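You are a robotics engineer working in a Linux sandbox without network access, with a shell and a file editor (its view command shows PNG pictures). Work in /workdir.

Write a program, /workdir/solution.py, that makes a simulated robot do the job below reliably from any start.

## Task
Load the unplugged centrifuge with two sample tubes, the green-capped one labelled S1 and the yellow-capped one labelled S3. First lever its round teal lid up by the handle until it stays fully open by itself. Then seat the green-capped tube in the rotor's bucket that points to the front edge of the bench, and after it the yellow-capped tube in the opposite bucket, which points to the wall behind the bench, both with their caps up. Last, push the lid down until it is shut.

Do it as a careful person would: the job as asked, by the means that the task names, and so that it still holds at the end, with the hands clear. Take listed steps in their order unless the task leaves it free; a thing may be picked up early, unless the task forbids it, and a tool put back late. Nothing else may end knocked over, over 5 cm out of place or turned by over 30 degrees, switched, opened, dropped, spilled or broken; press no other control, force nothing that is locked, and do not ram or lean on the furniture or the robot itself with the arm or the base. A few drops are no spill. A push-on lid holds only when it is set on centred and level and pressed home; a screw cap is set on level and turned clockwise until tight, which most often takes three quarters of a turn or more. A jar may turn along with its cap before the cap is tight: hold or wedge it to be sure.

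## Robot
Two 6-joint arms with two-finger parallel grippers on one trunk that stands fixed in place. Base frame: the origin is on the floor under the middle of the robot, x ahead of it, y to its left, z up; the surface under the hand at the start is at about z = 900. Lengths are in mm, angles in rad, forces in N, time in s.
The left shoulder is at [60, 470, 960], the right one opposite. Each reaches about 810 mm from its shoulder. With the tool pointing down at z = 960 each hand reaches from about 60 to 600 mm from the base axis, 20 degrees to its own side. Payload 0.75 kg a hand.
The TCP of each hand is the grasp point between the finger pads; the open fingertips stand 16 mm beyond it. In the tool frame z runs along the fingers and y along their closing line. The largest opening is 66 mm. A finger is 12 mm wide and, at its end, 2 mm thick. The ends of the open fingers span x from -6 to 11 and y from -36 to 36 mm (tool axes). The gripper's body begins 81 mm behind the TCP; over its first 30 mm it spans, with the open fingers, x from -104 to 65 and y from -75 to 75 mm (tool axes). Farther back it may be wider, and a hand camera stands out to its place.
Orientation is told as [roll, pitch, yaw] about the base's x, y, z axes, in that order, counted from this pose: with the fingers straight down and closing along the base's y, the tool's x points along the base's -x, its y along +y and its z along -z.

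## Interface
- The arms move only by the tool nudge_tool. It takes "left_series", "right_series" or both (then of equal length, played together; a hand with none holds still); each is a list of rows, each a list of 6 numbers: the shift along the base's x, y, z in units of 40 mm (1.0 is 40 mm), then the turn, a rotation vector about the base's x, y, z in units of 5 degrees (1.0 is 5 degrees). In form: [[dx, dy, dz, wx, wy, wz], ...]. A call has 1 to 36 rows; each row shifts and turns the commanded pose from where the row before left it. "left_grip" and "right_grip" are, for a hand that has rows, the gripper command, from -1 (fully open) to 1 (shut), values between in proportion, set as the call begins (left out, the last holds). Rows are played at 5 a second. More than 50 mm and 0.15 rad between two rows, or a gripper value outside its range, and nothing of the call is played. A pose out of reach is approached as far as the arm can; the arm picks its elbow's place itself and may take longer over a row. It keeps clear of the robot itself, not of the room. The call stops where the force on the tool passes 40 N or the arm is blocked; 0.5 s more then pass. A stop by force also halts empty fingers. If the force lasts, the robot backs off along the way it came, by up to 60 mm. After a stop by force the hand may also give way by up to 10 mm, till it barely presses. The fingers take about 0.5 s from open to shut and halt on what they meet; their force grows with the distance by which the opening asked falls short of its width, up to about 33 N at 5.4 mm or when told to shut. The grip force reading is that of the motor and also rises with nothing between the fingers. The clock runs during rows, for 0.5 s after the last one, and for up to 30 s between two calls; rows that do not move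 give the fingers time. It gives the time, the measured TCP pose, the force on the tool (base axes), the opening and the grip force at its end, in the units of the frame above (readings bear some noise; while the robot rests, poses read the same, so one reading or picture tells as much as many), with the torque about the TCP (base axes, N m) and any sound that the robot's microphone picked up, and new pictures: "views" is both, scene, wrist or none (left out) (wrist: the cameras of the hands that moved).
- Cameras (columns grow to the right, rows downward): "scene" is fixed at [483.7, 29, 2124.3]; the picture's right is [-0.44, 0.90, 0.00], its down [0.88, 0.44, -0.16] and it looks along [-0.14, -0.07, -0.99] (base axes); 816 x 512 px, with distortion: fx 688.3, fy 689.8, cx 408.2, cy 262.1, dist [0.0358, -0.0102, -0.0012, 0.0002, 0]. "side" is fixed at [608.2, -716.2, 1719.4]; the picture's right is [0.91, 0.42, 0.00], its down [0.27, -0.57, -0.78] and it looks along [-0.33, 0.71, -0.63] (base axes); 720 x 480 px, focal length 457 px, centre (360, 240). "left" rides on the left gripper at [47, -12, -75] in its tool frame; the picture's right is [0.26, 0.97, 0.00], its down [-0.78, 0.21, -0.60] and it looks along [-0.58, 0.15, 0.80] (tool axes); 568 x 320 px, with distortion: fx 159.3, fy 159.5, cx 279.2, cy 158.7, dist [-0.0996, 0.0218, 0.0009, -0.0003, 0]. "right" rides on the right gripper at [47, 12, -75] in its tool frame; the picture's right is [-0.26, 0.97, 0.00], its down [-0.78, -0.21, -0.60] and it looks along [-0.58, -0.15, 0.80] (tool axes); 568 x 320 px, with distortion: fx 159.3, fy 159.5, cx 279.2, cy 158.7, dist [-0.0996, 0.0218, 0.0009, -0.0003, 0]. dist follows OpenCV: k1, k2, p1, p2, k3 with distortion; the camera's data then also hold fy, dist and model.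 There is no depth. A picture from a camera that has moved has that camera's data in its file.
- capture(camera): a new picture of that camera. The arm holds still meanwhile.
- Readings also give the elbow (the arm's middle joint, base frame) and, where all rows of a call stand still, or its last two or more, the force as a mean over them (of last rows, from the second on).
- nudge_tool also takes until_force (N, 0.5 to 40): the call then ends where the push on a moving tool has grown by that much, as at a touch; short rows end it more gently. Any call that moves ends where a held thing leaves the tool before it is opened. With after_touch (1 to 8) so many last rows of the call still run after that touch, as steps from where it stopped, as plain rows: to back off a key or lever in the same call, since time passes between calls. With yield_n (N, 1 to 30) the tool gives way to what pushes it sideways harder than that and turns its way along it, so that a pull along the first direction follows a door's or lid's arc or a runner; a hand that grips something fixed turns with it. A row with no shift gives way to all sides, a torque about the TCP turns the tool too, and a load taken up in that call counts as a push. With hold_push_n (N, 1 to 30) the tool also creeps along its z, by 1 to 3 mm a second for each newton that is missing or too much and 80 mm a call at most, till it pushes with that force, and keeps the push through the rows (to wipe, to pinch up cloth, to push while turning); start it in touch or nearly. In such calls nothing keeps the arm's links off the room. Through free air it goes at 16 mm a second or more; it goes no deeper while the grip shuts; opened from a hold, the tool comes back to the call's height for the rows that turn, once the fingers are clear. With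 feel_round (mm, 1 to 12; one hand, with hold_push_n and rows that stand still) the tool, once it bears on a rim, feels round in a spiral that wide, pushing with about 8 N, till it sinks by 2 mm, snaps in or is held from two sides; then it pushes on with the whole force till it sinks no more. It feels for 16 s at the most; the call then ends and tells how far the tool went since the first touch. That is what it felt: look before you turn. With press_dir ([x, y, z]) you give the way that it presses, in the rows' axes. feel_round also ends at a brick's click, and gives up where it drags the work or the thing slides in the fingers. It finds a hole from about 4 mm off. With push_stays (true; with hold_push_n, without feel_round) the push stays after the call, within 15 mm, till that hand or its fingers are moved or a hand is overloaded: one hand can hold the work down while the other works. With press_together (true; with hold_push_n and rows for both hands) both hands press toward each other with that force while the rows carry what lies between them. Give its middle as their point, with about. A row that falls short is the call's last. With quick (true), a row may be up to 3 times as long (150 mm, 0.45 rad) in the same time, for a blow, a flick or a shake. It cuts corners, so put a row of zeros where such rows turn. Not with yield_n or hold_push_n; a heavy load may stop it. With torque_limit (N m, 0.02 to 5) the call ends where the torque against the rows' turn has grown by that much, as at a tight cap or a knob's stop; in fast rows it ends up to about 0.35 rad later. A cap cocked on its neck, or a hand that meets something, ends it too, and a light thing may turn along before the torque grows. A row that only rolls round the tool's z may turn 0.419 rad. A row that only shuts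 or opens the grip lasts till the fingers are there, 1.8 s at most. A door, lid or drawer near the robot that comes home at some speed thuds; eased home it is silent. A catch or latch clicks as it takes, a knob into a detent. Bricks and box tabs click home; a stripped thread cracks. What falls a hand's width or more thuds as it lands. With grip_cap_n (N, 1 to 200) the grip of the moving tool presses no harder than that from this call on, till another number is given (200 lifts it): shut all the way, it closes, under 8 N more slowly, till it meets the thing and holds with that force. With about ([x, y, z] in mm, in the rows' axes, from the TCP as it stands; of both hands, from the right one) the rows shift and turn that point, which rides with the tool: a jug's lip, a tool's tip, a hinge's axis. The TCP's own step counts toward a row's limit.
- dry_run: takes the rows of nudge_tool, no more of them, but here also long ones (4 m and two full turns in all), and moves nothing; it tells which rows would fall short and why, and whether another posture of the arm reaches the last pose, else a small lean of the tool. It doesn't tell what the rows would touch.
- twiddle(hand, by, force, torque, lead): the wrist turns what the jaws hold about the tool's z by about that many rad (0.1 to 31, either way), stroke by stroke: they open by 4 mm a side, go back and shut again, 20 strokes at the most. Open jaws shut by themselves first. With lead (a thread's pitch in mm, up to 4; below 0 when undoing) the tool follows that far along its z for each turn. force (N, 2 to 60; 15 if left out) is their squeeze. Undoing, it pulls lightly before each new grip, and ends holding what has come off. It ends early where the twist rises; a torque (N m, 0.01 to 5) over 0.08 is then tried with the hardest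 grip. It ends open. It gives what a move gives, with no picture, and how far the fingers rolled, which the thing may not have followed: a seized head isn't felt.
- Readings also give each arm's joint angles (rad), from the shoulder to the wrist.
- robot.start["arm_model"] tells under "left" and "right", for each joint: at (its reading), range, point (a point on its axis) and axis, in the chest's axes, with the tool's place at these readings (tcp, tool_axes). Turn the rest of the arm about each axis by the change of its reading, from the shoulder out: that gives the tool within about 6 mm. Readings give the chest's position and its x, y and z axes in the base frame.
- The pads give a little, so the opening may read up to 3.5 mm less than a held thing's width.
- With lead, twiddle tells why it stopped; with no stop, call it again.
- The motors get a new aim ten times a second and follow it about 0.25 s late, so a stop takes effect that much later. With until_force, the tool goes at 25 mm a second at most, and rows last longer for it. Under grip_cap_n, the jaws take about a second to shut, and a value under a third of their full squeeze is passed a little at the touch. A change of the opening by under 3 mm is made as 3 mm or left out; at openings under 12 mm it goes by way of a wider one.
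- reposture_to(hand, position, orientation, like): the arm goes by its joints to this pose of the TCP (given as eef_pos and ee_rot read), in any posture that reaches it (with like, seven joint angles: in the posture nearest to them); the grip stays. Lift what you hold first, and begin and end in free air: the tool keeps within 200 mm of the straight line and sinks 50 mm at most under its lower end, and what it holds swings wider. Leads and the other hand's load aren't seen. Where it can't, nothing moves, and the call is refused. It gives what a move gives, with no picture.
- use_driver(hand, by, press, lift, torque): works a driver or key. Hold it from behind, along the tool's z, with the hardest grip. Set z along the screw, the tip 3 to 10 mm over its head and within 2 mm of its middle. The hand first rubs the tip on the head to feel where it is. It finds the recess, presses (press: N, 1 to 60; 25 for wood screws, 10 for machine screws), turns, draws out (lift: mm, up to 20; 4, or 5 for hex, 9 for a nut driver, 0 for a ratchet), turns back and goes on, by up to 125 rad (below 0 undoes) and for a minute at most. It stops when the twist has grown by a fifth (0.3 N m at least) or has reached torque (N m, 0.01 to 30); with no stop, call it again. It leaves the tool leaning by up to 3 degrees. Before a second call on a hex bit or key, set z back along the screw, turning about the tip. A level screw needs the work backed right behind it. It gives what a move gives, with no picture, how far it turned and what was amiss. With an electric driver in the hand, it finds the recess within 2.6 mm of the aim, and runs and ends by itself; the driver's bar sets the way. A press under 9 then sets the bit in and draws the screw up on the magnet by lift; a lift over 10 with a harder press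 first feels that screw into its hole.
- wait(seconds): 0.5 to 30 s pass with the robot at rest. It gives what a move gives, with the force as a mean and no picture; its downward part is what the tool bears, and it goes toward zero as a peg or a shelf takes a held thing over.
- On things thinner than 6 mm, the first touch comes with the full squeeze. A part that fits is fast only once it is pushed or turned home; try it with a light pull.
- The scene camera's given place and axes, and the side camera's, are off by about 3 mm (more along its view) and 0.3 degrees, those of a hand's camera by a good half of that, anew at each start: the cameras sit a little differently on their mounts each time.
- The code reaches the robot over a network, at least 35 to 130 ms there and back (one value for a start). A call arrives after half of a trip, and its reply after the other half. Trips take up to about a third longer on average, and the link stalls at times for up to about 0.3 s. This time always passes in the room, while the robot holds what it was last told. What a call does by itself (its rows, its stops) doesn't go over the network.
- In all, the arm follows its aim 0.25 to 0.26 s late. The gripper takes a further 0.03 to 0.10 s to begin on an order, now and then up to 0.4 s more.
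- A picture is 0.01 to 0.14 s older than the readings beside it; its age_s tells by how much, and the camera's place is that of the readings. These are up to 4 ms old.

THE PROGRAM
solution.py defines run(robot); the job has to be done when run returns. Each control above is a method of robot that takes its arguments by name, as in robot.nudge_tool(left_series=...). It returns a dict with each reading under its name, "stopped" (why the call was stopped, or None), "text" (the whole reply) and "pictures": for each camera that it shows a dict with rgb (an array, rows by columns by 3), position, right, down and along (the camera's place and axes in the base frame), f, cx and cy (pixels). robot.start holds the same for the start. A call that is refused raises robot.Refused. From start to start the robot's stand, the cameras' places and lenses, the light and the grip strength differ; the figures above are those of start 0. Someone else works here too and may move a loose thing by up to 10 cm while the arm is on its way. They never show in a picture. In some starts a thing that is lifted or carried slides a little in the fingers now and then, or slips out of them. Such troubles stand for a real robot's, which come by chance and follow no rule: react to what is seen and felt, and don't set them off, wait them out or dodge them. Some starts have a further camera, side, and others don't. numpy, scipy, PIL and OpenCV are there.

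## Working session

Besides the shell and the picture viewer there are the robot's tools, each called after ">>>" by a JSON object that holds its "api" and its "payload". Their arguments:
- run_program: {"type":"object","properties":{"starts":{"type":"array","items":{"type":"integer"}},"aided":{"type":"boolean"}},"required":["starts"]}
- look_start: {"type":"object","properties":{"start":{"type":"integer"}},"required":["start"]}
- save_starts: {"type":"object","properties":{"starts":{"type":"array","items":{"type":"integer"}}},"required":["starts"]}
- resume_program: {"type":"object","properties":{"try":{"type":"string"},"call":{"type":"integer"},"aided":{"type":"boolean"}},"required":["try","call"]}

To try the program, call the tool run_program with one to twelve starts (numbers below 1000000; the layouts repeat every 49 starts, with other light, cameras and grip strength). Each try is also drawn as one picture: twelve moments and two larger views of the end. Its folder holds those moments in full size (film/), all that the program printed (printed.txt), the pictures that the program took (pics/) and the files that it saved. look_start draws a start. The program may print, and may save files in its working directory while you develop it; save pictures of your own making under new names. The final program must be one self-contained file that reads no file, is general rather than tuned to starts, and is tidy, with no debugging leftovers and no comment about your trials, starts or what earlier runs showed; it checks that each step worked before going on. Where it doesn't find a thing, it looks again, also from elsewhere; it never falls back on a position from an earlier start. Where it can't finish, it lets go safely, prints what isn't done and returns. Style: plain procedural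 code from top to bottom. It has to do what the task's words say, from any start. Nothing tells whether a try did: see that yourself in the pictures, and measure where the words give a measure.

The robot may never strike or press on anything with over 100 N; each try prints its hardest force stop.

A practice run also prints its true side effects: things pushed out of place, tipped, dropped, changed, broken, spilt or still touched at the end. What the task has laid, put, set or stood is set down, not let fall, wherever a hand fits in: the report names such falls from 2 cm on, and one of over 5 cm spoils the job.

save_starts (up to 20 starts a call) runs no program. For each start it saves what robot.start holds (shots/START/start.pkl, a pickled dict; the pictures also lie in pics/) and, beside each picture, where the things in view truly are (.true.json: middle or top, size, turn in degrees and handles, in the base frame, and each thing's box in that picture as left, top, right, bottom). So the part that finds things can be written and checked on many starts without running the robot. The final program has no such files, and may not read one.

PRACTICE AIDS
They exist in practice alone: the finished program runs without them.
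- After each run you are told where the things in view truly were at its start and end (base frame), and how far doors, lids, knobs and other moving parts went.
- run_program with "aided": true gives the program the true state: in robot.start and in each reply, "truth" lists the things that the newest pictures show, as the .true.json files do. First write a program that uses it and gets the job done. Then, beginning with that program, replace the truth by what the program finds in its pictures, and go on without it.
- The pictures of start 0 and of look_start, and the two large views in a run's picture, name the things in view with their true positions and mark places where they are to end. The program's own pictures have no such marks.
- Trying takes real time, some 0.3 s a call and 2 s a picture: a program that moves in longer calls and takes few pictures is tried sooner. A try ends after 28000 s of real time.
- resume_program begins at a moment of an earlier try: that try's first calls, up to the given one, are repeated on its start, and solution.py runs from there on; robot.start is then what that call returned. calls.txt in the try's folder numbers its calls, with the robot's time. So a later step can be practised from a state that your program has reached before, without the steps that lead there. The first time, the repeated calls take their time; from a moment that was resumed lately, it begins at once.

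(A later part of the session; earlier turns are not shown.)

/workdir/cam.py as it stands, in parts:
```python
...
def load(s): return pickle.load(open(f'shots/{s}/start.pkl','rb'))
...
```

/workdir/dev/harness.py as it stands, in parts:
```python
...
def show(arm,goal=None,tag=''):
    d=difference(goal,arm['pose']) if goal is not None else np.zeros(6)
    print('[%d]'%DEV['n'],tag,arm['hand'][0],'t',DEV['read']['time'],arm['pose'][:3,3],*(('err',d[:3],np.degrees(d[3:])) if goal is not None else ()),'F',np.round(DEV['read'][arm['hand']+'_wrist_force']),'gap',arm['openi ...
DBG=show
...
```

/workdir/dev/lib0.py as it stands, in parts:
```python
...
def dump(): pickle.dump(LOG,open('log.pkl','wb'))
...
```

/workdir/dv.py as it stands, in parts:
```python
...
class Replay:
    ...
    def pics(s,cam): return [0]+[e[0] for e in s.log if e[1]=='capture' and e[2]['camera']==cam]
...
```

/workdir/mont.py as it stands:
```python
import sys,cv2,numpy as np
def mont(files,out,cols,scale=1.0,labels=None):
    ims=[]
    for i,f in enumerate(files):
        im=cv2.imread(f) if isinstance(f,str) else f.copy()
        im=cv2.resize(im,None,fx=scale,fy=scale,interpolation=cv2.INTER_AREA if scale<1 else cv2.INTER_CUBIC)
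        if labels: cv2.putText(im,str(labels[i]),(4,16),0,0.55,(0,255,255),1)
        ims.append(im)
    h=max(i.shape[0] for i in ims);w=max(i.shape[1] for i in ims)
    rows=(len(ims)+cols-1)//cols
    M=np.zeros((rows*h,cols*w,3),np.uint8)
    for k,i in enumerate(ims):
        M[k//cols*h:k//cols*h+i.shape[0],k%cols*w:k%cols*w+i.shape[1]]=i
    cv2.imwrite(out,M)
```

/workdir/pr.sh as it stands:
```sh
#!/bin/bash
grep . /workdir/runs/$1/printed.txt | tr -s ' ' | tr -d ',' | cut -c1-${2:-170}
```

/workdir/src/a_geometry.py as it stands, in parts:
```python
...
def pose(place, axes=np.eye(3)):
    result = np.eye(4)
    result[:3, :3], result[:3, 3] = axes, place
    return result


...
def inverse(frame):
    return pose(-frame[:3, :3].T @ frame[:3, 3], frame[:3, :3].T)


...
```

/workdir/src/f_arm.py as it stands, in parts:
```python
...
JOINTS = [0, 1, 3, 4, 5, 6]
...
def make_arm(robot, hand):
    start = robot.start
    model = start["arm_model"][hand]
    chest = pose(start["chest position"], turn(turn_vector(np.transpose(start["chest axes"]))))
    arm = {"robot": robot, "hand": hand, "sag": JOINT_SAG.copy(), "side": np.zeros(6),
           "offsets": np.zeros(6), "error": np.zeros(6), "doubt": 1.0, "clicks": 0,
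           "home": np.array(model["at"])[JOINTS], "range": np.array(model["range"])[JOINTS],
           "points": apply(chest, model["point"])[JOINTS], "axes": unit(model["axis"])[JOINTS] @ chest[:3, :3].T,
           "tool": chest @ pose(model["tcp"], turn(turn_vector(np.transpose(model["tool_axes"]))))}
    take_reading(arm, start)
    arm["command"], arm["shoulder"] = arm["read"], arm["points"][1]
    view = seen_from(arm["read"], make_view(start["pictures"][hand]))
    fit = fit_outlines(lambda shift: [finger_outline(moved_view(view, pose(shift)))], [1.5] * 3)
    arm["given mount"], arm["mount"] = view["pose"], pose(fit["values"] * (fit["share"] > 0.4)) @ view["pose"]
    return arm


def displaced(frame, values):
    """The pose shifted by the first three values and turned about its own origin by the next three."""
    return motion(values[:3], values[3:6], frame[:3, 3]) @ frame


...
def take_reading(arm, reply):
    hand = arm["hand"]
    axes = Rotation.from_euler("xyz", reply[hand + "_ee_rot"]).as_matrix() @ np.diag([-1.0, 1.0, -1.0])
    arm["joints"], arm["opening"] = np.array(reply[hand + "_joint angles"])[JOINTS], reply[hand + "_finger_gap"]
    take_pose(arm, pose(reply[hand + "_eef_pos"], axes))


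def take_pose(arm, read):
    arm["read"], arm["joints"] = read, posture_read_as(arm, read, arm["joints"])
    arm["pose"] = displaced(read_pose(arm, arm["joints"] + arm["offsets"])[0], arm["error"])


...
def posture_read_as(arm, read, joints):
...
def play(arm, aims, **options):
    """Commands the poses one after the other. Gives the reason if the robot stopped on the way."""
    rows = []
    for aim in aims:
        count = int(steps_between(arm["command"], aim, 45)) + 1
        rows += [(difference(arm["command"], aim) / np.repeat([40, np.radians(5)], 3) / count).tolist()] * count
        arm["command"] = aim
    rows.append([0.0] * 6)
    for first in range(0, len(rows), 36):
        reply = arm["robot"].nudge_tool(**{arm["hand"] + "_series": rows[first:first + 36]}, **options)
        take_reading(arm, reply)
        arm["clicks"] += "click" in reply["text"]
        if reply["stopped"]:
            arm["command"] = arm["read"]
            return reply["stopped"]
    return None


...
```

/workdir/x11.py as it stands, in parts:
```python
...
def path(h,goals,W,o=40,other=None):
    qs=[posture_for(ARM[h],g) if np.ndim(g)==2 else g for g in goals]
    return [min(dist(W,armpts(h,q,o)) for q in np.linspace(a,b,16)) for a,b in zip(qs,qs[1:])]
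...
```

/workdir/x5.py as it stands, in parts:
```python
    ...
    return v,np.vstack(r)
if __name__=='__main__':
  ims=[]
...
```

View /workdir/m.png

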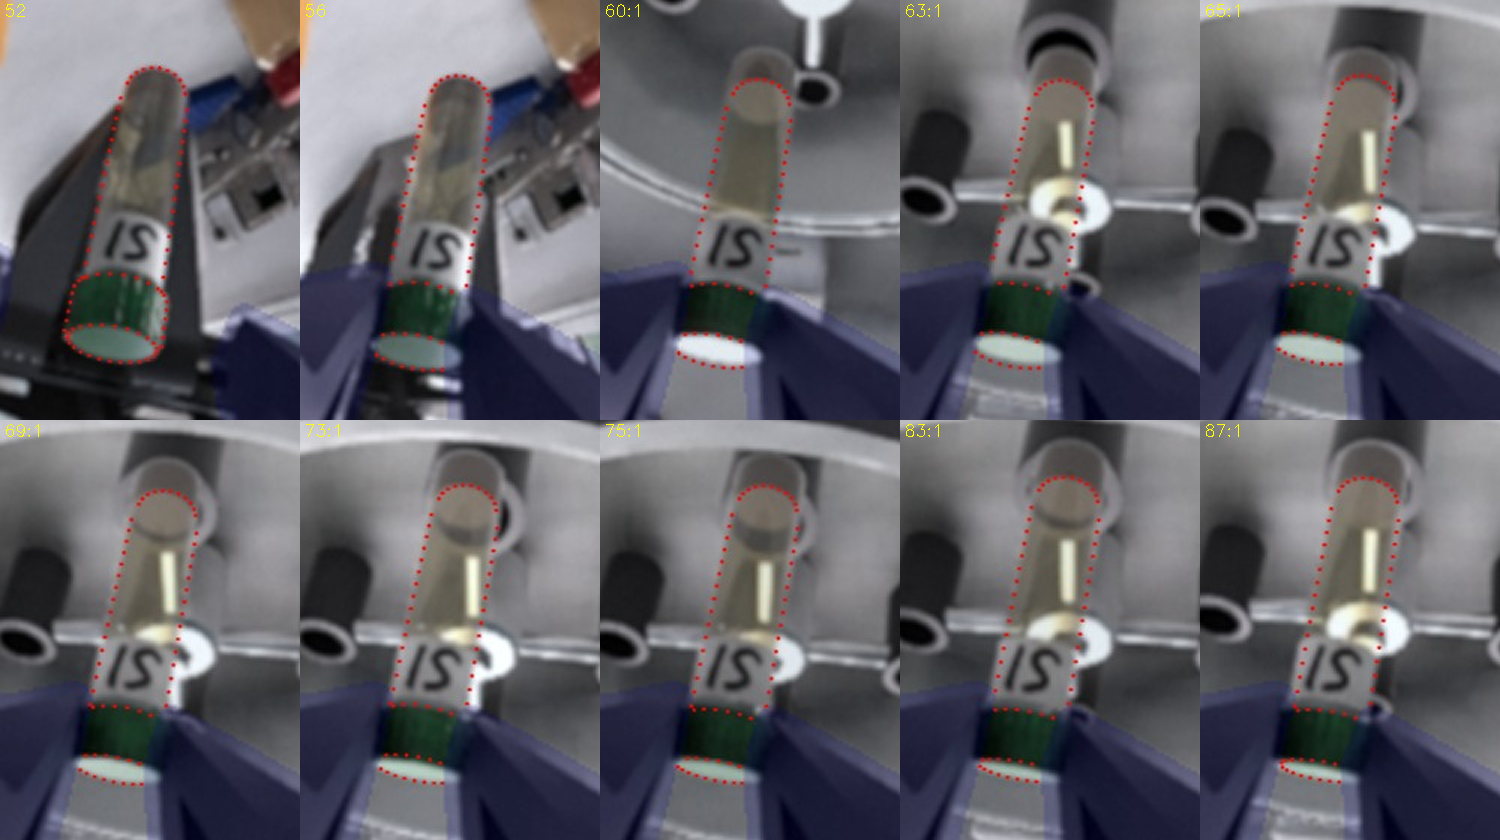

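```bash
cd /workdir && python - <<'E'
import pickle
L=pickle.load(open('runs/019_start10/log.pkl','rb'))
for e in L:
    if e[0] in(56,60):
        print(e[0],[t for t in e[3]['truth'] if 'tube' in t['name']])
E
for s in 3 20; do echo == $s; ./pr.sh 019_start$s 200 | grep -v "believe\|fit\[" | sed 's/ q \[.*//; s/ [lr] t [0-9.]* \[[^]]*\]//; s/(the readings.*//' | grep -v "aim"; done
```

```text
56 [{'name': 'sample tube', 'centre': [396.0, -9.0, 1103.0], 'size': [16.0, 16.0, 65.0], 'yaw': -164.0, 'tilt': 45, 'foot_top_z': [1073.0, 1133.0]}, {'name': 'sample tube', 'centre': [422.0, -222.0, 938.0], 'size': [16.0, 16.0, 65.0], 'yaw': -90.0, 'tilt': 90, 'foot_top_z': [928.0, 947.0]}, {'name': 'tube cap', 'centre': [375.0, -2.0, 1124.0], 'size': [19.0, 19.0, 10.0], 'yaw': -164.0, 'tilt': 45, 'foot_top_z': [1111.0, 1137.0]}, {'name': 'tube stand', 'centre': [440.0, -160.0, 915.0], 'size': [170.0, 80.0, 30.0], 'yaw': -90.0, 'tilt': 0, 'foot_top_z': [900.0, 930.0]}, {'name': 'tube cap', 'centre': [393.0, -222.0, 938.0], 'size': [19.0, 19.0, 10.0], 'yaw': -90.0, 'tilt': 90, 'foot_top_z': [927.0, 949.0]}]
60 [{'name': 'sample tube', 'centre': [389.0, 149.0, 1124.0], 'size': [16.0, 16.0, 65.0], 'yaw': -103.0, 'tilt': 5, 'foot_top_z': [1091.0, 1157.0]}, {'name': 'sample tube', 'centre': [422.0, -222.0, 938.0], 'size': [16.0, 16.0, 65.0], 'yaw': -90.0, 'tilt': 90, 'foot_top_z': [928.0, 947.0]}, {'name': 'tube cap', 'centre': [387.0, 150.0, 1154.0], 'size': [19.0, 19.0, 10.0], 'yaw': -103.0, 'tilt': 5, 'foot_top_z': [1148.0, 1160.0]}, {'name': 'tube cap', 'centre': [393.0, -222.0, 938.0], 'size': [19.0, 19.0, 10.0], 'yaw': -90.0, 'tilt': 90, 'foot_top_z': [927.0, 949.0]}, {'name': 'tube stand', 'centre': [440.0, -160.0, 915.0], 'size': [170.0, 80.0, 30.0], 'yaw': -90.0, 'tilt': 0,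 'foot_top_z': [900.0, 930.0]}]
== 3
CHECKPOINT green 22
[37] gripped err [ 0.1 -0.4 -0.2] [ 0.7 -0.6 0.1] F [-9. -8. 0.] gap 14.7
[43] miss 65.7 err [ 19.5 -35.5 -10.5] [-2.9 0.2 -1.8] F [16. 6. 1.] gap 14.7
[45] miss 25.9 err [ 11.5 -20.5 -11.1] [-1. 0.2 -0. ] F [ 3. -1. -8.] gap 14.7
[50] miss 2.1 err [-0.3 0.3 -2.1] [ 0. 0.1 -0.3] F [13. 8. -0.] gap 14.7
[52] miss 2.3 err [-1.6 -0.4 -2.1] [-0. 0.6 0.2] F [-1. 1. -8.] gap 14.7
[54] miss 1.3 err [ 1. -0.8 0.6] [ 0.1 -0.4 0.2] F [ 0. -1. -8.] gap 14.7
[55] gripped F [-3. 8. 0.] gap 18.3
[62] foot [14.1 -8.8 79.3] seen [ 1.2 -0.2 -0.9] 0.51 F [-3. 4. -8.] gap 18.3
[64] foot [ 1.7 0.3 15.2] seen [ 1.4 0.2 -1. ] 0.56 F [-3. 5. -0.] gap 18.3
[66] foot [0.6 0. 4.6] seen [ 1.4 -0.2 -1.1] 0.59 F [ 0. -3. 7.] gap 18.3
[68] foot [ 0.1 0.8 -5.9] seen [ 1.3 0. -0.9] 0.53 F [ 1. -4. 7.] gap 18.3
[70] foot [ -0.2 1. -18.9] seen [0.4 0.5 0.3] 0.45 F [0. 1. 5.] gap 18.3
[72] foot [ -0.1 -0.3 -30.2] seen [ 1.3 0. -1. ] 0.41 F [ 3. -7. 7.] gap 18.3
CHECKPOINT yellow 81
[96] gripped err [-0.3 -0.7 -1. ] [ 0.2 -1.2 0.1] F [-9. -4. 1.] gap 14.7
[102] miss 64.7 err [ 20.5 -33.4 -10.7] [-2.1 -0.9 -1.4] F [ 2. -0. 5.] gap 14.7
[104] miss 24.6 err [ 12.6 -19.9 -7.8] [-0.6 -0.2 -0.1] F [ 7. 1. -6.] gap 14.7
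[108] miss 0.9 err [ 0.1 0.6 -0.2] [-0.1 -0. -0.2] F [14. 8. 2.] gap 14.7
[109] gripped F [-6. 9. -1.] gap 18.3
[116] foot [ 9.5 -6.6 81.2] seen [-0.1 0.5 0.6] 0.49 F [-15. 18. -13.] gap 18.3
[118] foot [ 0.9 0.9 14.1] seen [ 1.3 -0.2 -1.1] 0.61 F [-12. 13. -7.] gap 18.3
[120] foot [1.8 0.3 4.8] seen [ 1.3 -0.3 -0.9] 0.70 F [-6. 6. -1.] gap 18.3
[122] foot [0.2 1.5 2. ] seen [ 0.9 -0. -1.1] 0.64 F [-12. 14. -6.] gap 18.3
[124] foot [-0.8 -0.5 5.3] seen [ 1.3 -0.2 -1.2] 0.70 F [-17. 21. -10.] gap 18.3
[126] foot [-0.8 -1.5 1.6] seen [0. 0. 0.] 0.65 F [ 12. -16. 20.] gap 18.3
[128] foot [-1.2 -1.2 1.9] seen [-0.1 0.3 -0. ] 0.66 F [-9. 10. -3.] gap 18.3
[130] foot [-0.6 -1. 2. ] seen [ 0. 0.4 -0.1] 0.68 F [-4. 4. 2.] gap 18.3
[132] foot [-2.1 1. -0.4] seen [ 0.8 0.4 -1.2] 0.63 F [-16. 20. -11.] gap 18.3
[134] foot [-0.3 0.2 6.5] seen [-0.2 0.6 0.1] 0.68 F [ 0. -0. 3.] gap 18.3
[136] foot [ 1.2 -0.6 1.8] seen [ 0.1 0.4 -0.6] 0.71 F [ 12. -16. 19.] gap 18.3
[138] foot [-0.3 0.6 2. ] seen [-0.5 0.6 0.6] 0.66 F [-13. 16. -6.] gap 18.3
[140] foot [ 0.5 -0.4 1.7] seen [-0. 0.5 -0.2] 0.72 F [ 0. -4. 12.] gap 18.3
[142] foot [ 0.9 -0.3 1.4] seen [-0.3 0.6 0.2] 0.70 F [ 8. -14. 24.] gap 18.3
[144] foot [-1.9 0.7 1.9] seen [-1.6 0.5 1.3] 0.68 F [-13. 14. 1.] gap 18.3
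[146] foot [ 1.4 -0.5 1.8] seen [-0. 0.6 -0.3] 0.71 F [ 1. -4. 12.] gap 18.3
[148] foot [ 0.9 -0. 1.6] seen [-0.7 0.9 0.4] 0.70 F [-8. 7. 4.] gap 18.3
[150] foot [ 1.4 -0.1 1.2] seen [-0.6 0.7 0.2] 0.71 F [ 9. -13. 23.] gap 18.3
[152] foot [-1.5 0.8 1.9] seen [-1.7 1. 1.4] 0.67 F [-12. 14. 0.] gap 18.3
[154] foot [0.8 0.1 1.6] seen [-1. 0.8 0.6] 0.65 F [-15. 16. -2.] gap 18.3
[156] foot [ 2.2 -0.3 1.3] seen [-0.4 1.1 0. ] 0.70 F [ 10. -13. 25.] gap 18.3
[158] foot [0.8 0.8 1.4] seen [-1.5 1. 1.1] 0.70 F [-12. 14. 0.] gap 18.3
[160] foot [0.7 0.3 1.4] seen [-1.5 1.2 1.1] 0.70 F [ 2. -4. 12.] gap 18.3
[162] foot [ 1.2 -0. 1.2] seen [-1.4 1.3 0.8] 0.68 F [ 11. -14. 22.] gap 18.2
[164] foot [-4.7 1.4 2.6] seen [0. 0. 0.] 0.46 F [-12. 17. -1.] gap 18.2
[166] foot [ 1. -0.3 2.2] seen [-1. 1.5 1.3] 0.70 F [ 8. -13. 19.] gap 18.3
[168] foot [3.3 1. 2. ] seen [0. 0. 0.] 0.68 F [-10. 12. -2.] gap 18.3
[170] foot [1.6 1. 1.8] seen [-1.2 0.2 1.3] 0.70 F [-11. 12. -2.] gap 18.3
[172] foot [-1.8 1.1 2.2] seen [-1.4 0.2 1.5] 0.70 F [-14. 17. -7.] gap 18.2
[174] foot [0.3 0.4 2.1] seen [-1. 0. 0.9] 0.65 F [-2. 2. 5.] gap 18.2
[214] gripped err [ 0.5 -0. 0.2] [ 0.1 -0.6 0.1] F [-12. -4. -1.] gap 14.7
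[220] miss 61.0 err [ 17. -31.8 -8.4] [-1.9 -1.5 -1.4] F [3. 1. 6.] gap 14.7
[222] miss 25.3 err [ 12.7 -20.2 -9. ] [-0.7 0.2 -0.2] F [-10. -6. -4.] gap 14.7
[227] miss 1.2 err [ 0.3 -0.3 -1.4] [ 0.6 0.3 -0.2] F [15. 7. 2.] gap 14.7
[228] gripped F [-10. 17. -1.] gap 17.8
[235] foot [10.2 -6.8 82.6] seen [-0. -0.1 0.6] 0.51 F [-16. 19. -14.] gap 17.8
[237] foot [ 3.2 1. 13.7] seen [ 1.4 -0. -0.8] 0.66 F [-17. 20. -13.] gap 17.8
[239] foot [2.4 0.1 2. ] seen [ 1.4 -0.3 -1.3] 0.73 F [-4. 4. -1.] gap 17.8
[241] foot [-2.8 1. 2.8] seen [ 1.1 -0. -0.8] 0.72 F [-11. 11. -7.] gap 17.8
[243] foot [ 2.2 -1.2 6. ] seen [ 1.4 -0.1 -1.2] 0.71 F [-7. 9. -3.] gap 17.8
[245] foot [0.7 0.6 1.9] seen [ 1.4 -0.3 -1.3] 0.71 F [ 5. -5. 7.] gap 17.8
[247] foot [-1.1 0.2 -9.7] seen [0.6 0.1 0.5] 0.59 F [-7. 7. -4.] gap 17.8
[249] foot [ 0.1 -0.3 -19.1] seen [ 0.8 -0.5 -0.7] 0.58 F [ 4. -4. 6.] gap 17.8
[251] foot [ -0.5 -0.1 -28.7] seen [ 1. 0.8 -0.7] 0.54 F [ 6. -8. 8.] gap 17.8
CHECKPOINT shut 260
 [271] t=475.9 ['heard: click']
Done: both tubes are seated and the lid is shut.
real 1147 calls 275
== 20
 [10] t=27.4 stopped in row 11 (left hand): the force on the tool passed its limit at 40 N 
 [11] t=29.9 stopped in row 10 (left hand): the force on the tool passed its limit at 40 N 
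 [12] t=32.0 stopped in row 8 (left hand): the force on the tool passed its limit at 40 N 
CHECKPOINT green 25
[40] gripped err [-0.6 -1. 0.2] [ 0.3 -0.9 0.1] F [-18. -11. 1.] gap 14.6
[46] miss 71.0 err [ 25.4 -35. -16.7] [-1.4 1.2 -1.3] F [20. 6. 2.] gap 14.6
[48] miss 25.5 err [ 13.3 -19.8 -9.9] [-1.1 0.8 -0.9] F [20. 7. 3.] gap 14.6
[53] miss 2.3 err [ 1.5 -1.3 0.8] [ 0.4 -0.1 0.4] F [20. 9. 2.] gap 14.6
[55] miss 1.9 err [ 1.3 -1. 0.3] [0.5 0.2 0.2] F [19. 6. 3.] gap 14.6
[57] miss 1.3 err [-0.7 1.4 -0.7] [0.2 0.5 0.4] F [16. 5. 2.] gap 14.6
[58] gripped F [-8. 12. 0.] gap 17.9
[65] foot [ 9.9 -5.2 82.7] seen [ 0.8 -0.2 -0.8] 0.62 F [ 2. -4. -5.] gap 17.9
[70] foot [-0.8 0.8 13.8] seen [ 0.8 -0.2 -0.9] 0.63 F [-10. 12. -5.] gap 17.9
[72] foot [ 0.7 -0.6 5.2] seen [ 0.9 -0.2 -1. ] 0.68 F [ 5. -7. 8.] gap 17.9
[74] foot [ -0.5 0.4 -12.7] seen [-0.8 1.2 1.1] 0.58 F [ 9. -9. 8.] gap 17.9
[76] foot [ -0.1 -0.3 -24.4] seen [ 0.6 0. -0.8] 0.51 F [ 8. -9. 7.] gap 17.9
[78] foot [ 0.1 -0.6 -27. ] seen [ 0.9 0.1 -1. ] 0.57 F [ 8. -10. 7.] gap 17.9
CHECKPOINT yellow 87
[101] gripped err [-0.8 -0.1 -2. ] [ 0.6 -1.6 -0.1] F [-1. -0. 4.] gap 14.6
[107] miss 63.8 err [ 20. -28.7 -18.9] [-2. 0.3 -0.9] F [-21. -6. -2.] gap 14.6
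[110] miss 24.0 err [ 13.3 -17.6 -9.6] [-0.1 0.2 -0. ] F [14. 4. -2.] gap 14.6
[115] miss 2.6 err [-0.9 1.3 1.4] [-0.7 -0.3 -0.8] F [ 7. 1. -4.] gap 14.6
[117] miss 2.1 err [ 0.4 -0.1 2.1] [-0.2 -0.2 -1.2] F [17. 7. 1.] gap 14.6
[119] miss 1.8 err [ 0.1 -1.6 -1.5] [-0.4 -0.2 -1.1] F [21. 10. 1.] gap 14.6
[121] gripped F [-4. 6. 1.] gap 17.9
[128] foot [10.5 -4.3 91.8] seen [-0.1 -0.2 0.3] 0.58 F [-21. 21. -14.] gap 17.9
[133] foot [-1.6 -0.3 15.1] seen [ 0.9 -0. -1.4] 0.53 F [-20. 20. -12.] gap 17.9
[135] foot [-0.9 0.1 -1. ] seen [ 0.9 -0.1 -1.4] 0.60 F [ 16. -13. 11.] gap 17.9
[137] foot [-2. 0.3 -1. ] seen [0. 0. 0.] 0.55 F [ 21. -19. 16.] gap 17.6
[139] foot [-3. 0. 8.1] seen [ 0. 0.5 -0.1] 0.59 F [-22. 22. -11.] gap 17.6
[141] foot [-1.7 -1.3 1.1] seen [-0.1 0.2 0.2] 0.60 F [ 7. -7. 8.] gap 17.6
[143] foot [ 0.3 -0.8 8.6] seen [-0.1 0.3 0. ] 0.58 F [-19. 16. -8.] gap 17.6
[145] foot [-0.9 -0.9 3.4] seen [-0.1 0.2 0. ] 0.57 F [-13. 12. -5.] gap 17.6
[147] foot [ 0.4 -0.6 3.5] seen [ 0. 0.1 -0.1] 0.58 F [0. 0. 4.] gap 17.6
[149] foot [-0.5 -0.4 -4.4] seen [-0.6 0.5 0.3] 0.57 F [ 11. -11. 5.] gap 17.6
[151] foot [ -0. 0.3 -19.2] seen [ 0. 0.7 -0.3] 0.51 F [ 9. -10. 8.] gap 17.6
[153] foot [ -3.2 -7.2 -27.2] seen [-0.8 0.9 0.9] 0.42 F [ 17. -19. 14.] gap 17.6
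[155] foot [-0.7 1.6 8. ] seen [-1.2 -0.5 1.7] 0.58 F [-23. 21. -11.] gap 17.6
[157] foot [-1.4 0.8 -0.7] seen [ 1.1 -1.1 0.2] 0.51 F [ 8. -9. 7.] gap 17.6
[159] foot [-0.3 0.7 9.1] seen [-1.2 -0.5 1.7] 0.59 F [-9. 8. -2.] gap 17.6
[161] foot [-1. 0.3 -1.1] seen [ 0.9 -1. -1.2] 0.51 F [ 11. -10. 8.] gap 17.6
[163] foot [ 0.6 1. 10.7] seen [-1.4 -0.4 1.8] 0.52 F [-20. 19. -11.] gap 17.6
[165] foot [-1.3 -1. 0.1] seen [-0.6 -0.3 0.4] 0.51 F [ 17. -17. 11.] gap 17.6
[167] foot [-0.8 1.3 11.2] seen [-0.9 -0.2 1. ] 0.55 F [-20. 20. -12.] gap 17.6
[169] foot [-1.4 0.8 -3.6] seen [-0.6 0.1 0.6] 0.52 F [ 6. -5. 4.] gap 17.6
[171] foot [ -1.3 1. -16.9] seen [-0.3 -0.8 0. ] 0.48 F [-15. 15. -10.] gap 17.6
[173] foot [ -1.3 -5.2 -24.2] seen [-0.9 1.1 0.8] 0.46 F [ 18. -20. 13.] gap 17.6
[175] foot [-2.2 0.2 1.6] seen [-0.1 0.1 -0.4] 0.62 F [-13. 12. -11.] gap 17.4
[177] foot [ 3.5 -1.7 11.4] seen [ 0. 0.1 -0.6] 0.55 F [-18. 18. -10.] gap 17.6
[179] foot [-2.7 1.1 -0.7] seen [-0.2 0.2 -0.2] 0.60 F [ 15. -14. 9.] gap 17.6
[181] foot [-0.8 -0. 15.3] seen [ 0.1 0.1 -0.6] 0.53 F [-3. 2. 2.] gap 17.4
[183] foot [-1.5 -0.2 -1.2] seen [-0. 0. -0.5] 0.60 F [ 14. -14. 10.] gap 17.4
[185] foot [-3.5 1. 1.4] seen [-0.2 0.1 -0.3] 0.58 F [-4. 3. -3.] gap 17.6
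[187] foot [-1. 0.6 12.3] seen [-0.3 0.1 -0.1] 0.54 F [-17. 17. -11.] gap 17.6
[189] foot [ 1. -2. 0.1] seen [-0.2 0.1 -0.3] 0.60 F [ 14. -13. 9.] gap 17.6
[233] gripped err [-1. 0.3 -1.4] [ 0.6 -0.9 0.1] F [-11. -5. 0.] gap 14.6
[239] miss 64.0 err [ 17.4 -29.6 -19.5] [-1. 0.5 -0.1] F [-21. -5. -2.] gap 14.6
[241] miss 26.0 err [ 13.5 -19.5 -11.6] [-1.2 0.9 -0.2] F [23. 7. 2.] gap 14.6
[246] miss 1.3 err [ 0.9 -0.2 0.7] [-0.5 -0.2 -0.9] F [23. 8. 2.] gap 14.6
[247] gripped F [-2. 5. 1.] gap 18.2
[254] foot [10.8 -2.5 91.3] seen [ 0. -0.2 0.7] 0.54 F [-21. 21. -13.] gap 18.2
[259] foot [-0.6 0.2 12.3] seen [1.1 0.1 0.3] 0.48 F [ 8. -6. 7.] gap 18.2
[261] foot [ 0.1 -0.7 1.3] seen [ 1.1 -0. -0.9] 0.56 F [0. 1. 0.] gap 18.2
[263] foot [ 2.2 -0.4 -8.6] seen [0. 0. 0.] 0.58 F [ 11. -11. 7.] gap 18.2
[265] foot [ 1.2 -0.1 -16.3] seen [-0. -0.2 0.4] 0.59 F [ 12. -10. 7.] gap 18.2
[267] foot [ 0.9 -0.2 -29.8] seen [ 0.6 -0. 0.7] 0.48 F [ 16. -15. 10.] gap 18.2
CHECKPOINT shut 276
 [289] t=500.3 ['heard: click']
Done: both tubes are seated and the lid is shut.
real 1144 calls 293
```

```bash
cd /workdir && cat > x16.py <<'E'
from dv import *
def track(run,hand):
    R=Replay(run);arm=make_arm(R,hand);cmd=arm['read'];out=[]
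    files=sorted(glob.glob(R.d+f'pics/*_{hand}.json'));pics=R.pics(hand)
    for i,(n,name,kw,rep) in enumerate(R.log):
        if name=='nudge_tool' and hand+'_series' in kw:
            for r in kw[hand+'_series']: cmd=displaced(cmd,np.array(r)*np.repeat([40,np.radians(5)],3))
            take_reading(arm,rep)
            if rep['stopped']: cmd=arm['read']
            q0=arm['joints'].copy();fine=False
            if n+1 in pics:
                j=json.load(open(files[pics.index(n+1)]))
                P=pose(j['position'],Rotation.from_matrix(np.column_stack([j['right'],j['down'],j['along']])).as_matrix())
                take_pose(arm,P@inverse(arm['given mount']));fine=True
            out.append(dict(n=n,A=posture_read_as(arm,cmd,arm['joints']),Q=arm['joints'].copy(),Q0=q0,raw=np.array(rep[hand+'_joint angles'])[JOINTS],fine=fine,rows=len(kw[hand+'_series']),F=rep[hand+'_wrist_force'],pos=arm['read'][:3,3],gap=arm['opening']))
    return out
if __name__=='__main__':
    D={}
    for d in sorted(glob.glob('runs/01[89]_*')):
        run=os.path.basename(d);D[run]=track(run,'left')
    pickle.dump(D,open('track.pkl','wb'))
    np.set_printoptions(precision=1,suppress=True,linewidth=200,sign=' ',floatmode='fixed')
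    for run in('018_start0','018_start1'):
        T=D[run]
        for a,b in zip(T,T[1:]):
            if b['fine'] and 17<b['gap']<19 and b['pos'][2]<1125: print(b['n'],b['rows'],'dA',(b['A']-a['A'])*1e3,'dQ',(b['Q']-a['Q'])*1e3,'A-Q',(b['A']-b['Q'])*1e3)
E
python x16.py; cat runs/019_start3/pics/*_left.json | head -c 600
```

```text
58 3 dA [-1.6  0.0  8.2 -9.9 -9.7  4.5] dQ [-2.1  2.4  1.5 -7.1 -0.8  4.4] A-Q [-9.0 -2.5  4.2  8.3 -5.6 -8.5]
60 4 dA [ -0.4  -0.0  37.9   2.7 -27.7   8.2] dQ [ -3.1   0.8  43.1   0.7 -34.0  11.7] A-Q [ -6.3  -3.3  -1.0  10.3   0.7 -11.9]
62 4 dA [  1.8  -0.0 -17.0   7.1  11.3 -10.4] dQ [ -0.6   1.4  -6.1   9.3   8.6 -14.3] A-Q [ -3.9  -4.7 -12.0   8.1   3.4  -8.0]
64 4 dA [ 1.3 -0.0 -4.6 -4.3  0.4  4.5] dQ [-0.4  0.3 -1.4 -2.6 -0.9 -0.6] A-Q [ -2.3  -5.0 -15.2   6.4   4.7  -2.8]
66 4 dA [  0.5  -0.0  42.9  -6.5 -34.9  18.0] dQ [  0.6   0.8  23.5  -3.1 -26.5  16.9] A-Q [-2.3 -5.9  4.2  3.0 -3.7 -1.8]
68 4 dA [  0.6  -0.0  38.7  -9.0 -29.6  15.0] dQ [ -0.0  -0.3  44.7 -12.5 -31.5  19.3] A-Q [-1.7 -5.6 -1.8  6.5 -1.8 -6.0]
70 4 dA [  0.5  -0.0  35.8  -8.3 -36.9  17.1] dQ [  2.4   1.2  39.0 -13.5 -42.2  21.4] A-Q [ -3.6  -6.7  -4.9  11.8   3.5 -10.3]
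118 3 dA [ -0.3  -0.0 -24.3   1.0  11.1  -5.1] dQ [-0.7 -0.9 -9.0  2.0  4.7 -4.2] A-Q [ -4.3  -6.4 -16.0   7.9   8.1 -12.3]
120 4 dA [  0.5  -0.0  41.2  -2.8 -28.6   4.4] dQ [  0.0   1.4  28.8  -0.3 -22.9  -2.4] A-Q [-3.8 -7.8 -3.6  5.4  2.4 -5.5]
122 4 dA [  0.6  -0.0  34.6  -6.8 -24.6  13.6] dQ [ -0.1   0.8  29.0  -9.9 -19.7  15.5] A-Q [-3.1 -8.7  2.0  8.5 -2.5 -7.4]
124 4 dA [ -1.2  -0.0  39.9  -3.4 -37.8  13.4] dQ [  1.9   0.2  37.9  -5.8 -35.7  15.0] A-Q [-6.1 -8.9  3.9 11.0 -4.6 -9.1]
126 4 dA [  0.6  -0.0  35.2  -1.8 -29.4   7.5] dQ [ -0.8   0.8  31.6   2.5 -29.7   9.7] A-Q [ -4.8  -9.6   7.5   6.7  -4.3 -11.2]
67 3 dA [-0.6 -0.0  6.8  0.1  6.4 -7.4] dQ [ -3.8  -1.8   5.2   8.1   3.9 -16.8] A-Q [-2.7 -1.3 -9.2  3.1 12.2 -5.2]
69 4 dA [  1.1  -0.0  32.7   4.7 -23.8   9.6] dQ [  0.7  -0.8  36.4  -0.3 -19.0   4.6] A-Q [ -2.3  -0.5 -12.9   8.1   7.5  -0.1]
71 3 dA [  0.1   0.0 -27.3   1.0  17.8  -6.3] dQ [  0.4   1.4 -20.3   0.1  13.0  -0.2] A-Q [ -2.6  -1.8 -19.9   9.1  12.3  -6.3]
73 4 dA [  1.2  -0.0  21.2   3.0 -18.6   6.2] dQ [  0.1  -2.0  16.2   4.2 -15.2   3.2] A-Q [ -1.5   0.2 -14.9   7.9   9.0  -3.3]
75 4 dA [  1.0  -0.0  32.5  -8.0 -24.5   7.1] dQ [ -0.1   1.4  24.5   0.5 -22.3   3.2] A-Q [-0.4 -1.1 -6.8 -0.6  6.8  0.6]
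77 4 dA [ -3.6  -0.0  32.8  12.6 -16.3  16.5] dQ [  0.0   2.2  30.8  -0.7 -15.2  21.7] A-Q [-4.1 -3.3 -4.8 12.7  5.7 -4.7]
79 4 dA [  1.4  -0.0  26.6   4.5 -12.0  -5.3] dQ [ -1.4  -1.3  41.9   4.6 -27.6  -0.9] A-Q [ -1.3  -2.0 -20.1  12.6  21.3  -9.1]
131 3 dA [ 0.2 -0.0 -7.7  1.1  8.6 -5.4] dQ [ -0.5   0.2  -9.7   7.6  15.5 -17.6] A-Q [ -1.9  -1.1 -29.1   1.3  18.2  -3.2]
133 4 dA [ -3.1   0.0  48.4 -14.1 -41.3  27.6] dQ [ -4.1  -7.0  55.3 -13.8 -46.7  26.5] A-Q [ -1.0   5.9 -35.9   1.0  23.6  -2.1]
135 4 dA [-1.0  0.0 -6.2 10.9 -2.2  2.8] dQ [-0.3  7.8 -9.9  8.4  3.8  1.4] A-Q [ -1.8  -1.8 -32.3   3.4  17.7  -0.8]
137 3 dA [  0.2   0.0 -21.8   1.9  15.3  -7.3] dQ [ -1.5   4.3 -37.3   7.4  24.1  -7.1] A-Q [ -0.1  -6.1 -16.8  -2.1   8.8  -1.0]
139 4 dA [ -0.4   0.0  29.0  -1.9 -16.6   2.1] dQ [ -0.4   1.1  26.8 -10.9 -17.0   4.1] A-Q [ -0.1  -7.2 -14.6   6.8   9.2  -2.9]
141 3 dA [  0.2  -0.0 -27.3   3.0  15.8  -5.3] dQ [ -0.5   1.4 -14.1   4.0   9.0  -0.8] A-Q [  0.5  -8.6 -27.8   5.8  16.1  -7.4]
143 4 dA [-0.3 -0.0  3.3  5.3  1.8 -1.5] dQ [ 0.3  1.2 -9.0  3.5  7.9  0.4] A-Q [ -0.1  -9.8 -15.5   7.6   9.9  -9.2]
145 4 dA [ -0.6  -0.0  45.9  -1.6 -27.2   8.8] dQ [  0.4  -5.6  44.4   1.2 -31.3   2.1] A-Q [ -1.1  -4.2 -14.1   4.8  14.0  -2.5]
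147 4 dA [ -1.4  -0.0  37.0 -12.7 -27.5  13.2] dQ [ -1.8  -2.9  40.7 -11.5 -27.3  14.2] A-Q [ -0.7  -1.4 -17.7   3.5  13.8  -3.5]
149 4 dA [ -0.5  -0.0  37.6  -3.8 -31.6   9.5] dQ [  0.1   4.1  25.4  -0.2 -22.7   4.7] A-Q [-1.2 -5.5 -5.5 -0.0  4.8  1.3]
{"position": [254.0, 456.8, 1233.6], "right": [-0.257, 0.9664, 0.0037], "down": [0.7807, 0.2054, 0.5901], "along": [0.5696, 0.1545, -0.8072], "f": 159.3, "cx": 279.2, "cy": 158.7, "fy": 159.5, "dist": [-0.0996, 0.0218, 0.0009, -0.0003, 0], "model": "radial", "age_s": 0.045}{"position": [278.7, 46.5, 1208.7], "right": [-0.217, 0.4797, -0.8502], "down": [0.2741, 0.8658, 0.4186], "along": [0.9369, -0.1422, -0.3194], "f": 159.3, "cx": 279.2, "cy": 158.7, "fy": 159.5, "dist": [-0.0996, 0.0218, 0.0009, -0.0003, 0], "model": "radial", "age_s": 0.032}{"position": [318.0, 11.5, 1163.0], "right": [-0.25
```

```bash
cd /workdir && python - <<'E'
import pickle,numpy as np
np.set_printoptions(precision=1,suppress=True,linewidth=200,sign=' ',floatmode='fixed')
D=pickle.load(open('track.pkl','rb'))
T=D['018_start0']
for a,b in zip(T,T[1:]):
    if b['fine'] and 17<b['gap']<19 and b['pos'][2]<1125: print(b['n'],'raw-Q',(b['raw']-b['Q'])*1e3,'Q0-Q',(b['Q0']-b['Q'])*1e3,'A-raw',(b['A']-b['raw'])*1e3,b['F'])
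L=pickle.load(open('runs/018_start0/log.pkl','rb'))
print(L[64][2]);print(L[64][3]['text'][:900]); print(L[65][3]['text'][:300], list(L[65][3]))
E
```

```text
58 raw-Q [-0.5  1.0 -2.3 -0.6  1.9 -1.6] Q0-Q [-0.5  0.6 -1.6  1.1  1.6 -1.5] A-raw [-8.6 -3.5  6.6  9.0 -7.5 -6.9] [0.1, -3.1, 5.9]
60 raw-Q [ 0.6  1.2 -1.4  0.6  0.9 -1.3] Q0-Q [-0.0  0.7 -2.7  1.0  1.7 -0.9] A-raw [ -6.9  -4.5   0.4   9.7  -0.2 -10.7] [-3.2, 3.3, 1.0]
62 raw-Q [-0.8 -0.2 -0.4  0.3  0.3 -1.0] Q0-Q [-0.2  0.2 -0.2 -0.3  0.9  1.1] A-raw [ -3.2  -4.5 -11.6   7.8   3.1  -7.0] [-9.3, 14.4, -8.3]
64 raw-Q [-0.4 -0.5 -3.0  1.0  1.2 -0.4] Q0-Q [ 0.5  0.5 -1.4  0.2  1.9  0.1] A-raw [ -1.9  -4.5 -12.2   5.5   3.5  -2.5] [-6.5, 12.4, -6.2]
66 raw-Q [-1.0  0.6 -1.4  1.1  1.7 -1.3] Q0-Q [ 0.4  0.7 -1.3 -0.5  2.0  0.8] A-raw [-1.4 -6.5  5.7  1.9 -5.4 -0.5] [1.2, -4.1, 6.7]
68 raw-Q [-0.9  0.9 -3.2  0.6  2.2  0.5] Q0-Q [-0.1  1.0 -2.0  0.4  1.7  0.6] A-raw [-0.8 -6.5  1.4  6.0 -4.1 -6.5] [2.9, -5.6, 7.5]
70 raw-Q [-1.4 -0.2 -2.2  0.1  0.5 -2.0] Q0-Q [-0.6 -0.2 -0.7  0.9  0.7  0.0] A-raw [-2.3 -6.5 -2.8 11.7  3.0 -8.4] [3.0, -6.3, 7.2]
118 raw-Q [ 0.8  1.7 -4.9  0.2  3.7 -1.7] Q0-Q [ 0.2  0.8 -2.0 -1.0  0.9  0.3] A-raw [ -5.1  -8.0 -11.1   7.8   4.4 -10.6] [-15.7, 18.1, -11.5]
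120 raw-Q [ 0.8  2.2 -3.7  0.5  1.6 -0.3] Q0-Q [-0.3 -0.4 -0.8  1.3 -0.0 -0.3] A-raw [ -4.6 -10.0   0.1   4.9   0.8  -5.2] [6.4, -7.8, 7.9]
122 raw-Q [ 0.9  1.4 -0.7  0.4  2.3  1.2] Q0-Q [ 0.2 -0.4  0.6 -0.7 -0.5  1.5] A-raw [ -3.9 -10.0   2.7   8.1  -4.8  -8.6] [6.2, -6.7, 7.8]
124 raw-Q [-0.0  1.2 -2.6  0.2  1.0  0.1] Q0-Q [ 0.2  2.4 -4.8  0.4  3.7  0.4] A-raw [ -6.1 -10.0   6.6  10.8  -5.5  -9.2] [3.9, -5.9, 8.5]
126 raw-Q [ 0.7  0.4 -2.2 -0.3  1.7  1.5] Q0-Q [ 0.5  0.2 -0.4 -1.2  1.9  2.7] A-raw [ -5.5 -10.0   9.8   7.0  -6.0 -12.7] [-0.8, 0.4, 1.7]
{'left_series': [[0.003058215638682782, -0.004741103002521641, 0.017697436472548133, -0.016258820447806514, -0.018719854221756593, 0.010318270181753823], [0.003037452391927786, -0.004720113566210671, 0.01771300384561414, -0.016296092372290644, -0.018704925300075153, 0.01032412016847803], [0.0030163891732641447, -0.004698520422735442, 0.017728068406950116, -0.016333391552427724, -0.018689995359957145, 0.010329843355599425], [0.0, 0.0, 0.0, 0.0, 0.0, 0.0]]}
time: 131.1
left_eef_pos: [383.0, 51.1, 1088.2]
left_ee_rot: [-0.076, -0.651, -0.209]
left_wrist_force: [-6.5, 12.4, -6.2]
left_wrist_torque: [0.12, 0.18, 0.07]
left_finger_gap: 18.4
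left_grip_force: 23.3
left_joint angles: [1.068, 0.251, 0.0, 1.281, -0.466, 1.134, 0.93]
left_elbow: [124.0, 354.2, 1236.0]
right_eef_pos: [303.5, -470.5, 1162.8]
right_ee_rot: [-0.044, -0.026, 0.028]
right_wrist_force: [4.7, 0.5, -0.1]
right_wrist_torque: [0.06, -0.13, -0.02]
right_finger_gap: 39.8
right_grip_force: 0.1
right_joint angles: [0.033, -0.342, 0.0, 1.574, -0.045, 1.885, -0.009]
right_elbow: [15.0, -472.0, 1263.1]
left joints allow a turn about the tool's z of: [3.84, -2.094]
chest position: [0.2, 0.0, 960.1]
chest axes: [[1.0, 0.0, 0.0], [0.0, 1.0, 0.0], [0.0, 0.0, 1.0]]
taken ['stopped', 'text', 'taken', 'truth']
```

```bash
cd /workdir && python -c "import matplotlib; print(matplotlib.__version__)"; cat > x17.py <<'E'
import pickle,numpy as np,cv2
D=pickle.load(open('track.pkl','rb'))
im=np.full((800,1500,3),255,np.uint8)
rng=np.random.default_rng(0)
S=[20,8,2.5,8,2.5,6]
for r,(run,T) in enumerate(D.items()):
    col=tuple(int(c) for c in cv2.cvtColor(np.uint8([[[r*13,255,140+115*(r%2)]]]),cv2.COLOR_HSV2BGR)[0,0])
    for a,b in zip(T,T[1:]):
        if run=='019_start3' and 124<b['n']<176 or run=='019_start10' and b['n']>67 or run=='019_start20' and 133<b['n']<190: continue
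        if b['fine'] and a['fine'] and 17<b['gap']<19 and b['pos'][2]<1125 and b['rows']<=4:
            for j in range(6):
                cx,cy=250+500*(j%3),200+400*(j//3)
                cv2.circle(im,(int(cx+S[j]*1e3*(b['A']-a['Q'])[j]),int(cy-S[j]*1e3*(b['Q']-a['Q'])[j])),3,col,-1)
for j in range(6):
    cx,cy=250+500*(j%3),200+400*(j//3)
    cv2.line(im,(cx-240,cy),(cx+240,cy),0);cv2.line(im,(cx,cy-190),(cx,cy+190),0);cv2.line(im,(cx-190,cy+190),(cx+190,cy-190),(200,200,200))
    for k in range(-2,3): cv2.line(im,(int(cx+S[j]*5*k),cy-4),(int(cx+S[j]*5*k),cy+4),0)
cv2.imwrite('m.png',im)
E
python x17.py
```

```text
Traceback (most recent call last):
  File "<string>", line 1, in <module>
    import matplotlib; print(matplotlib.__version__)
    ^^^^^^^^^^^^^^^^^
ModuleNotFoundError: No module named 'matplotlib'
```

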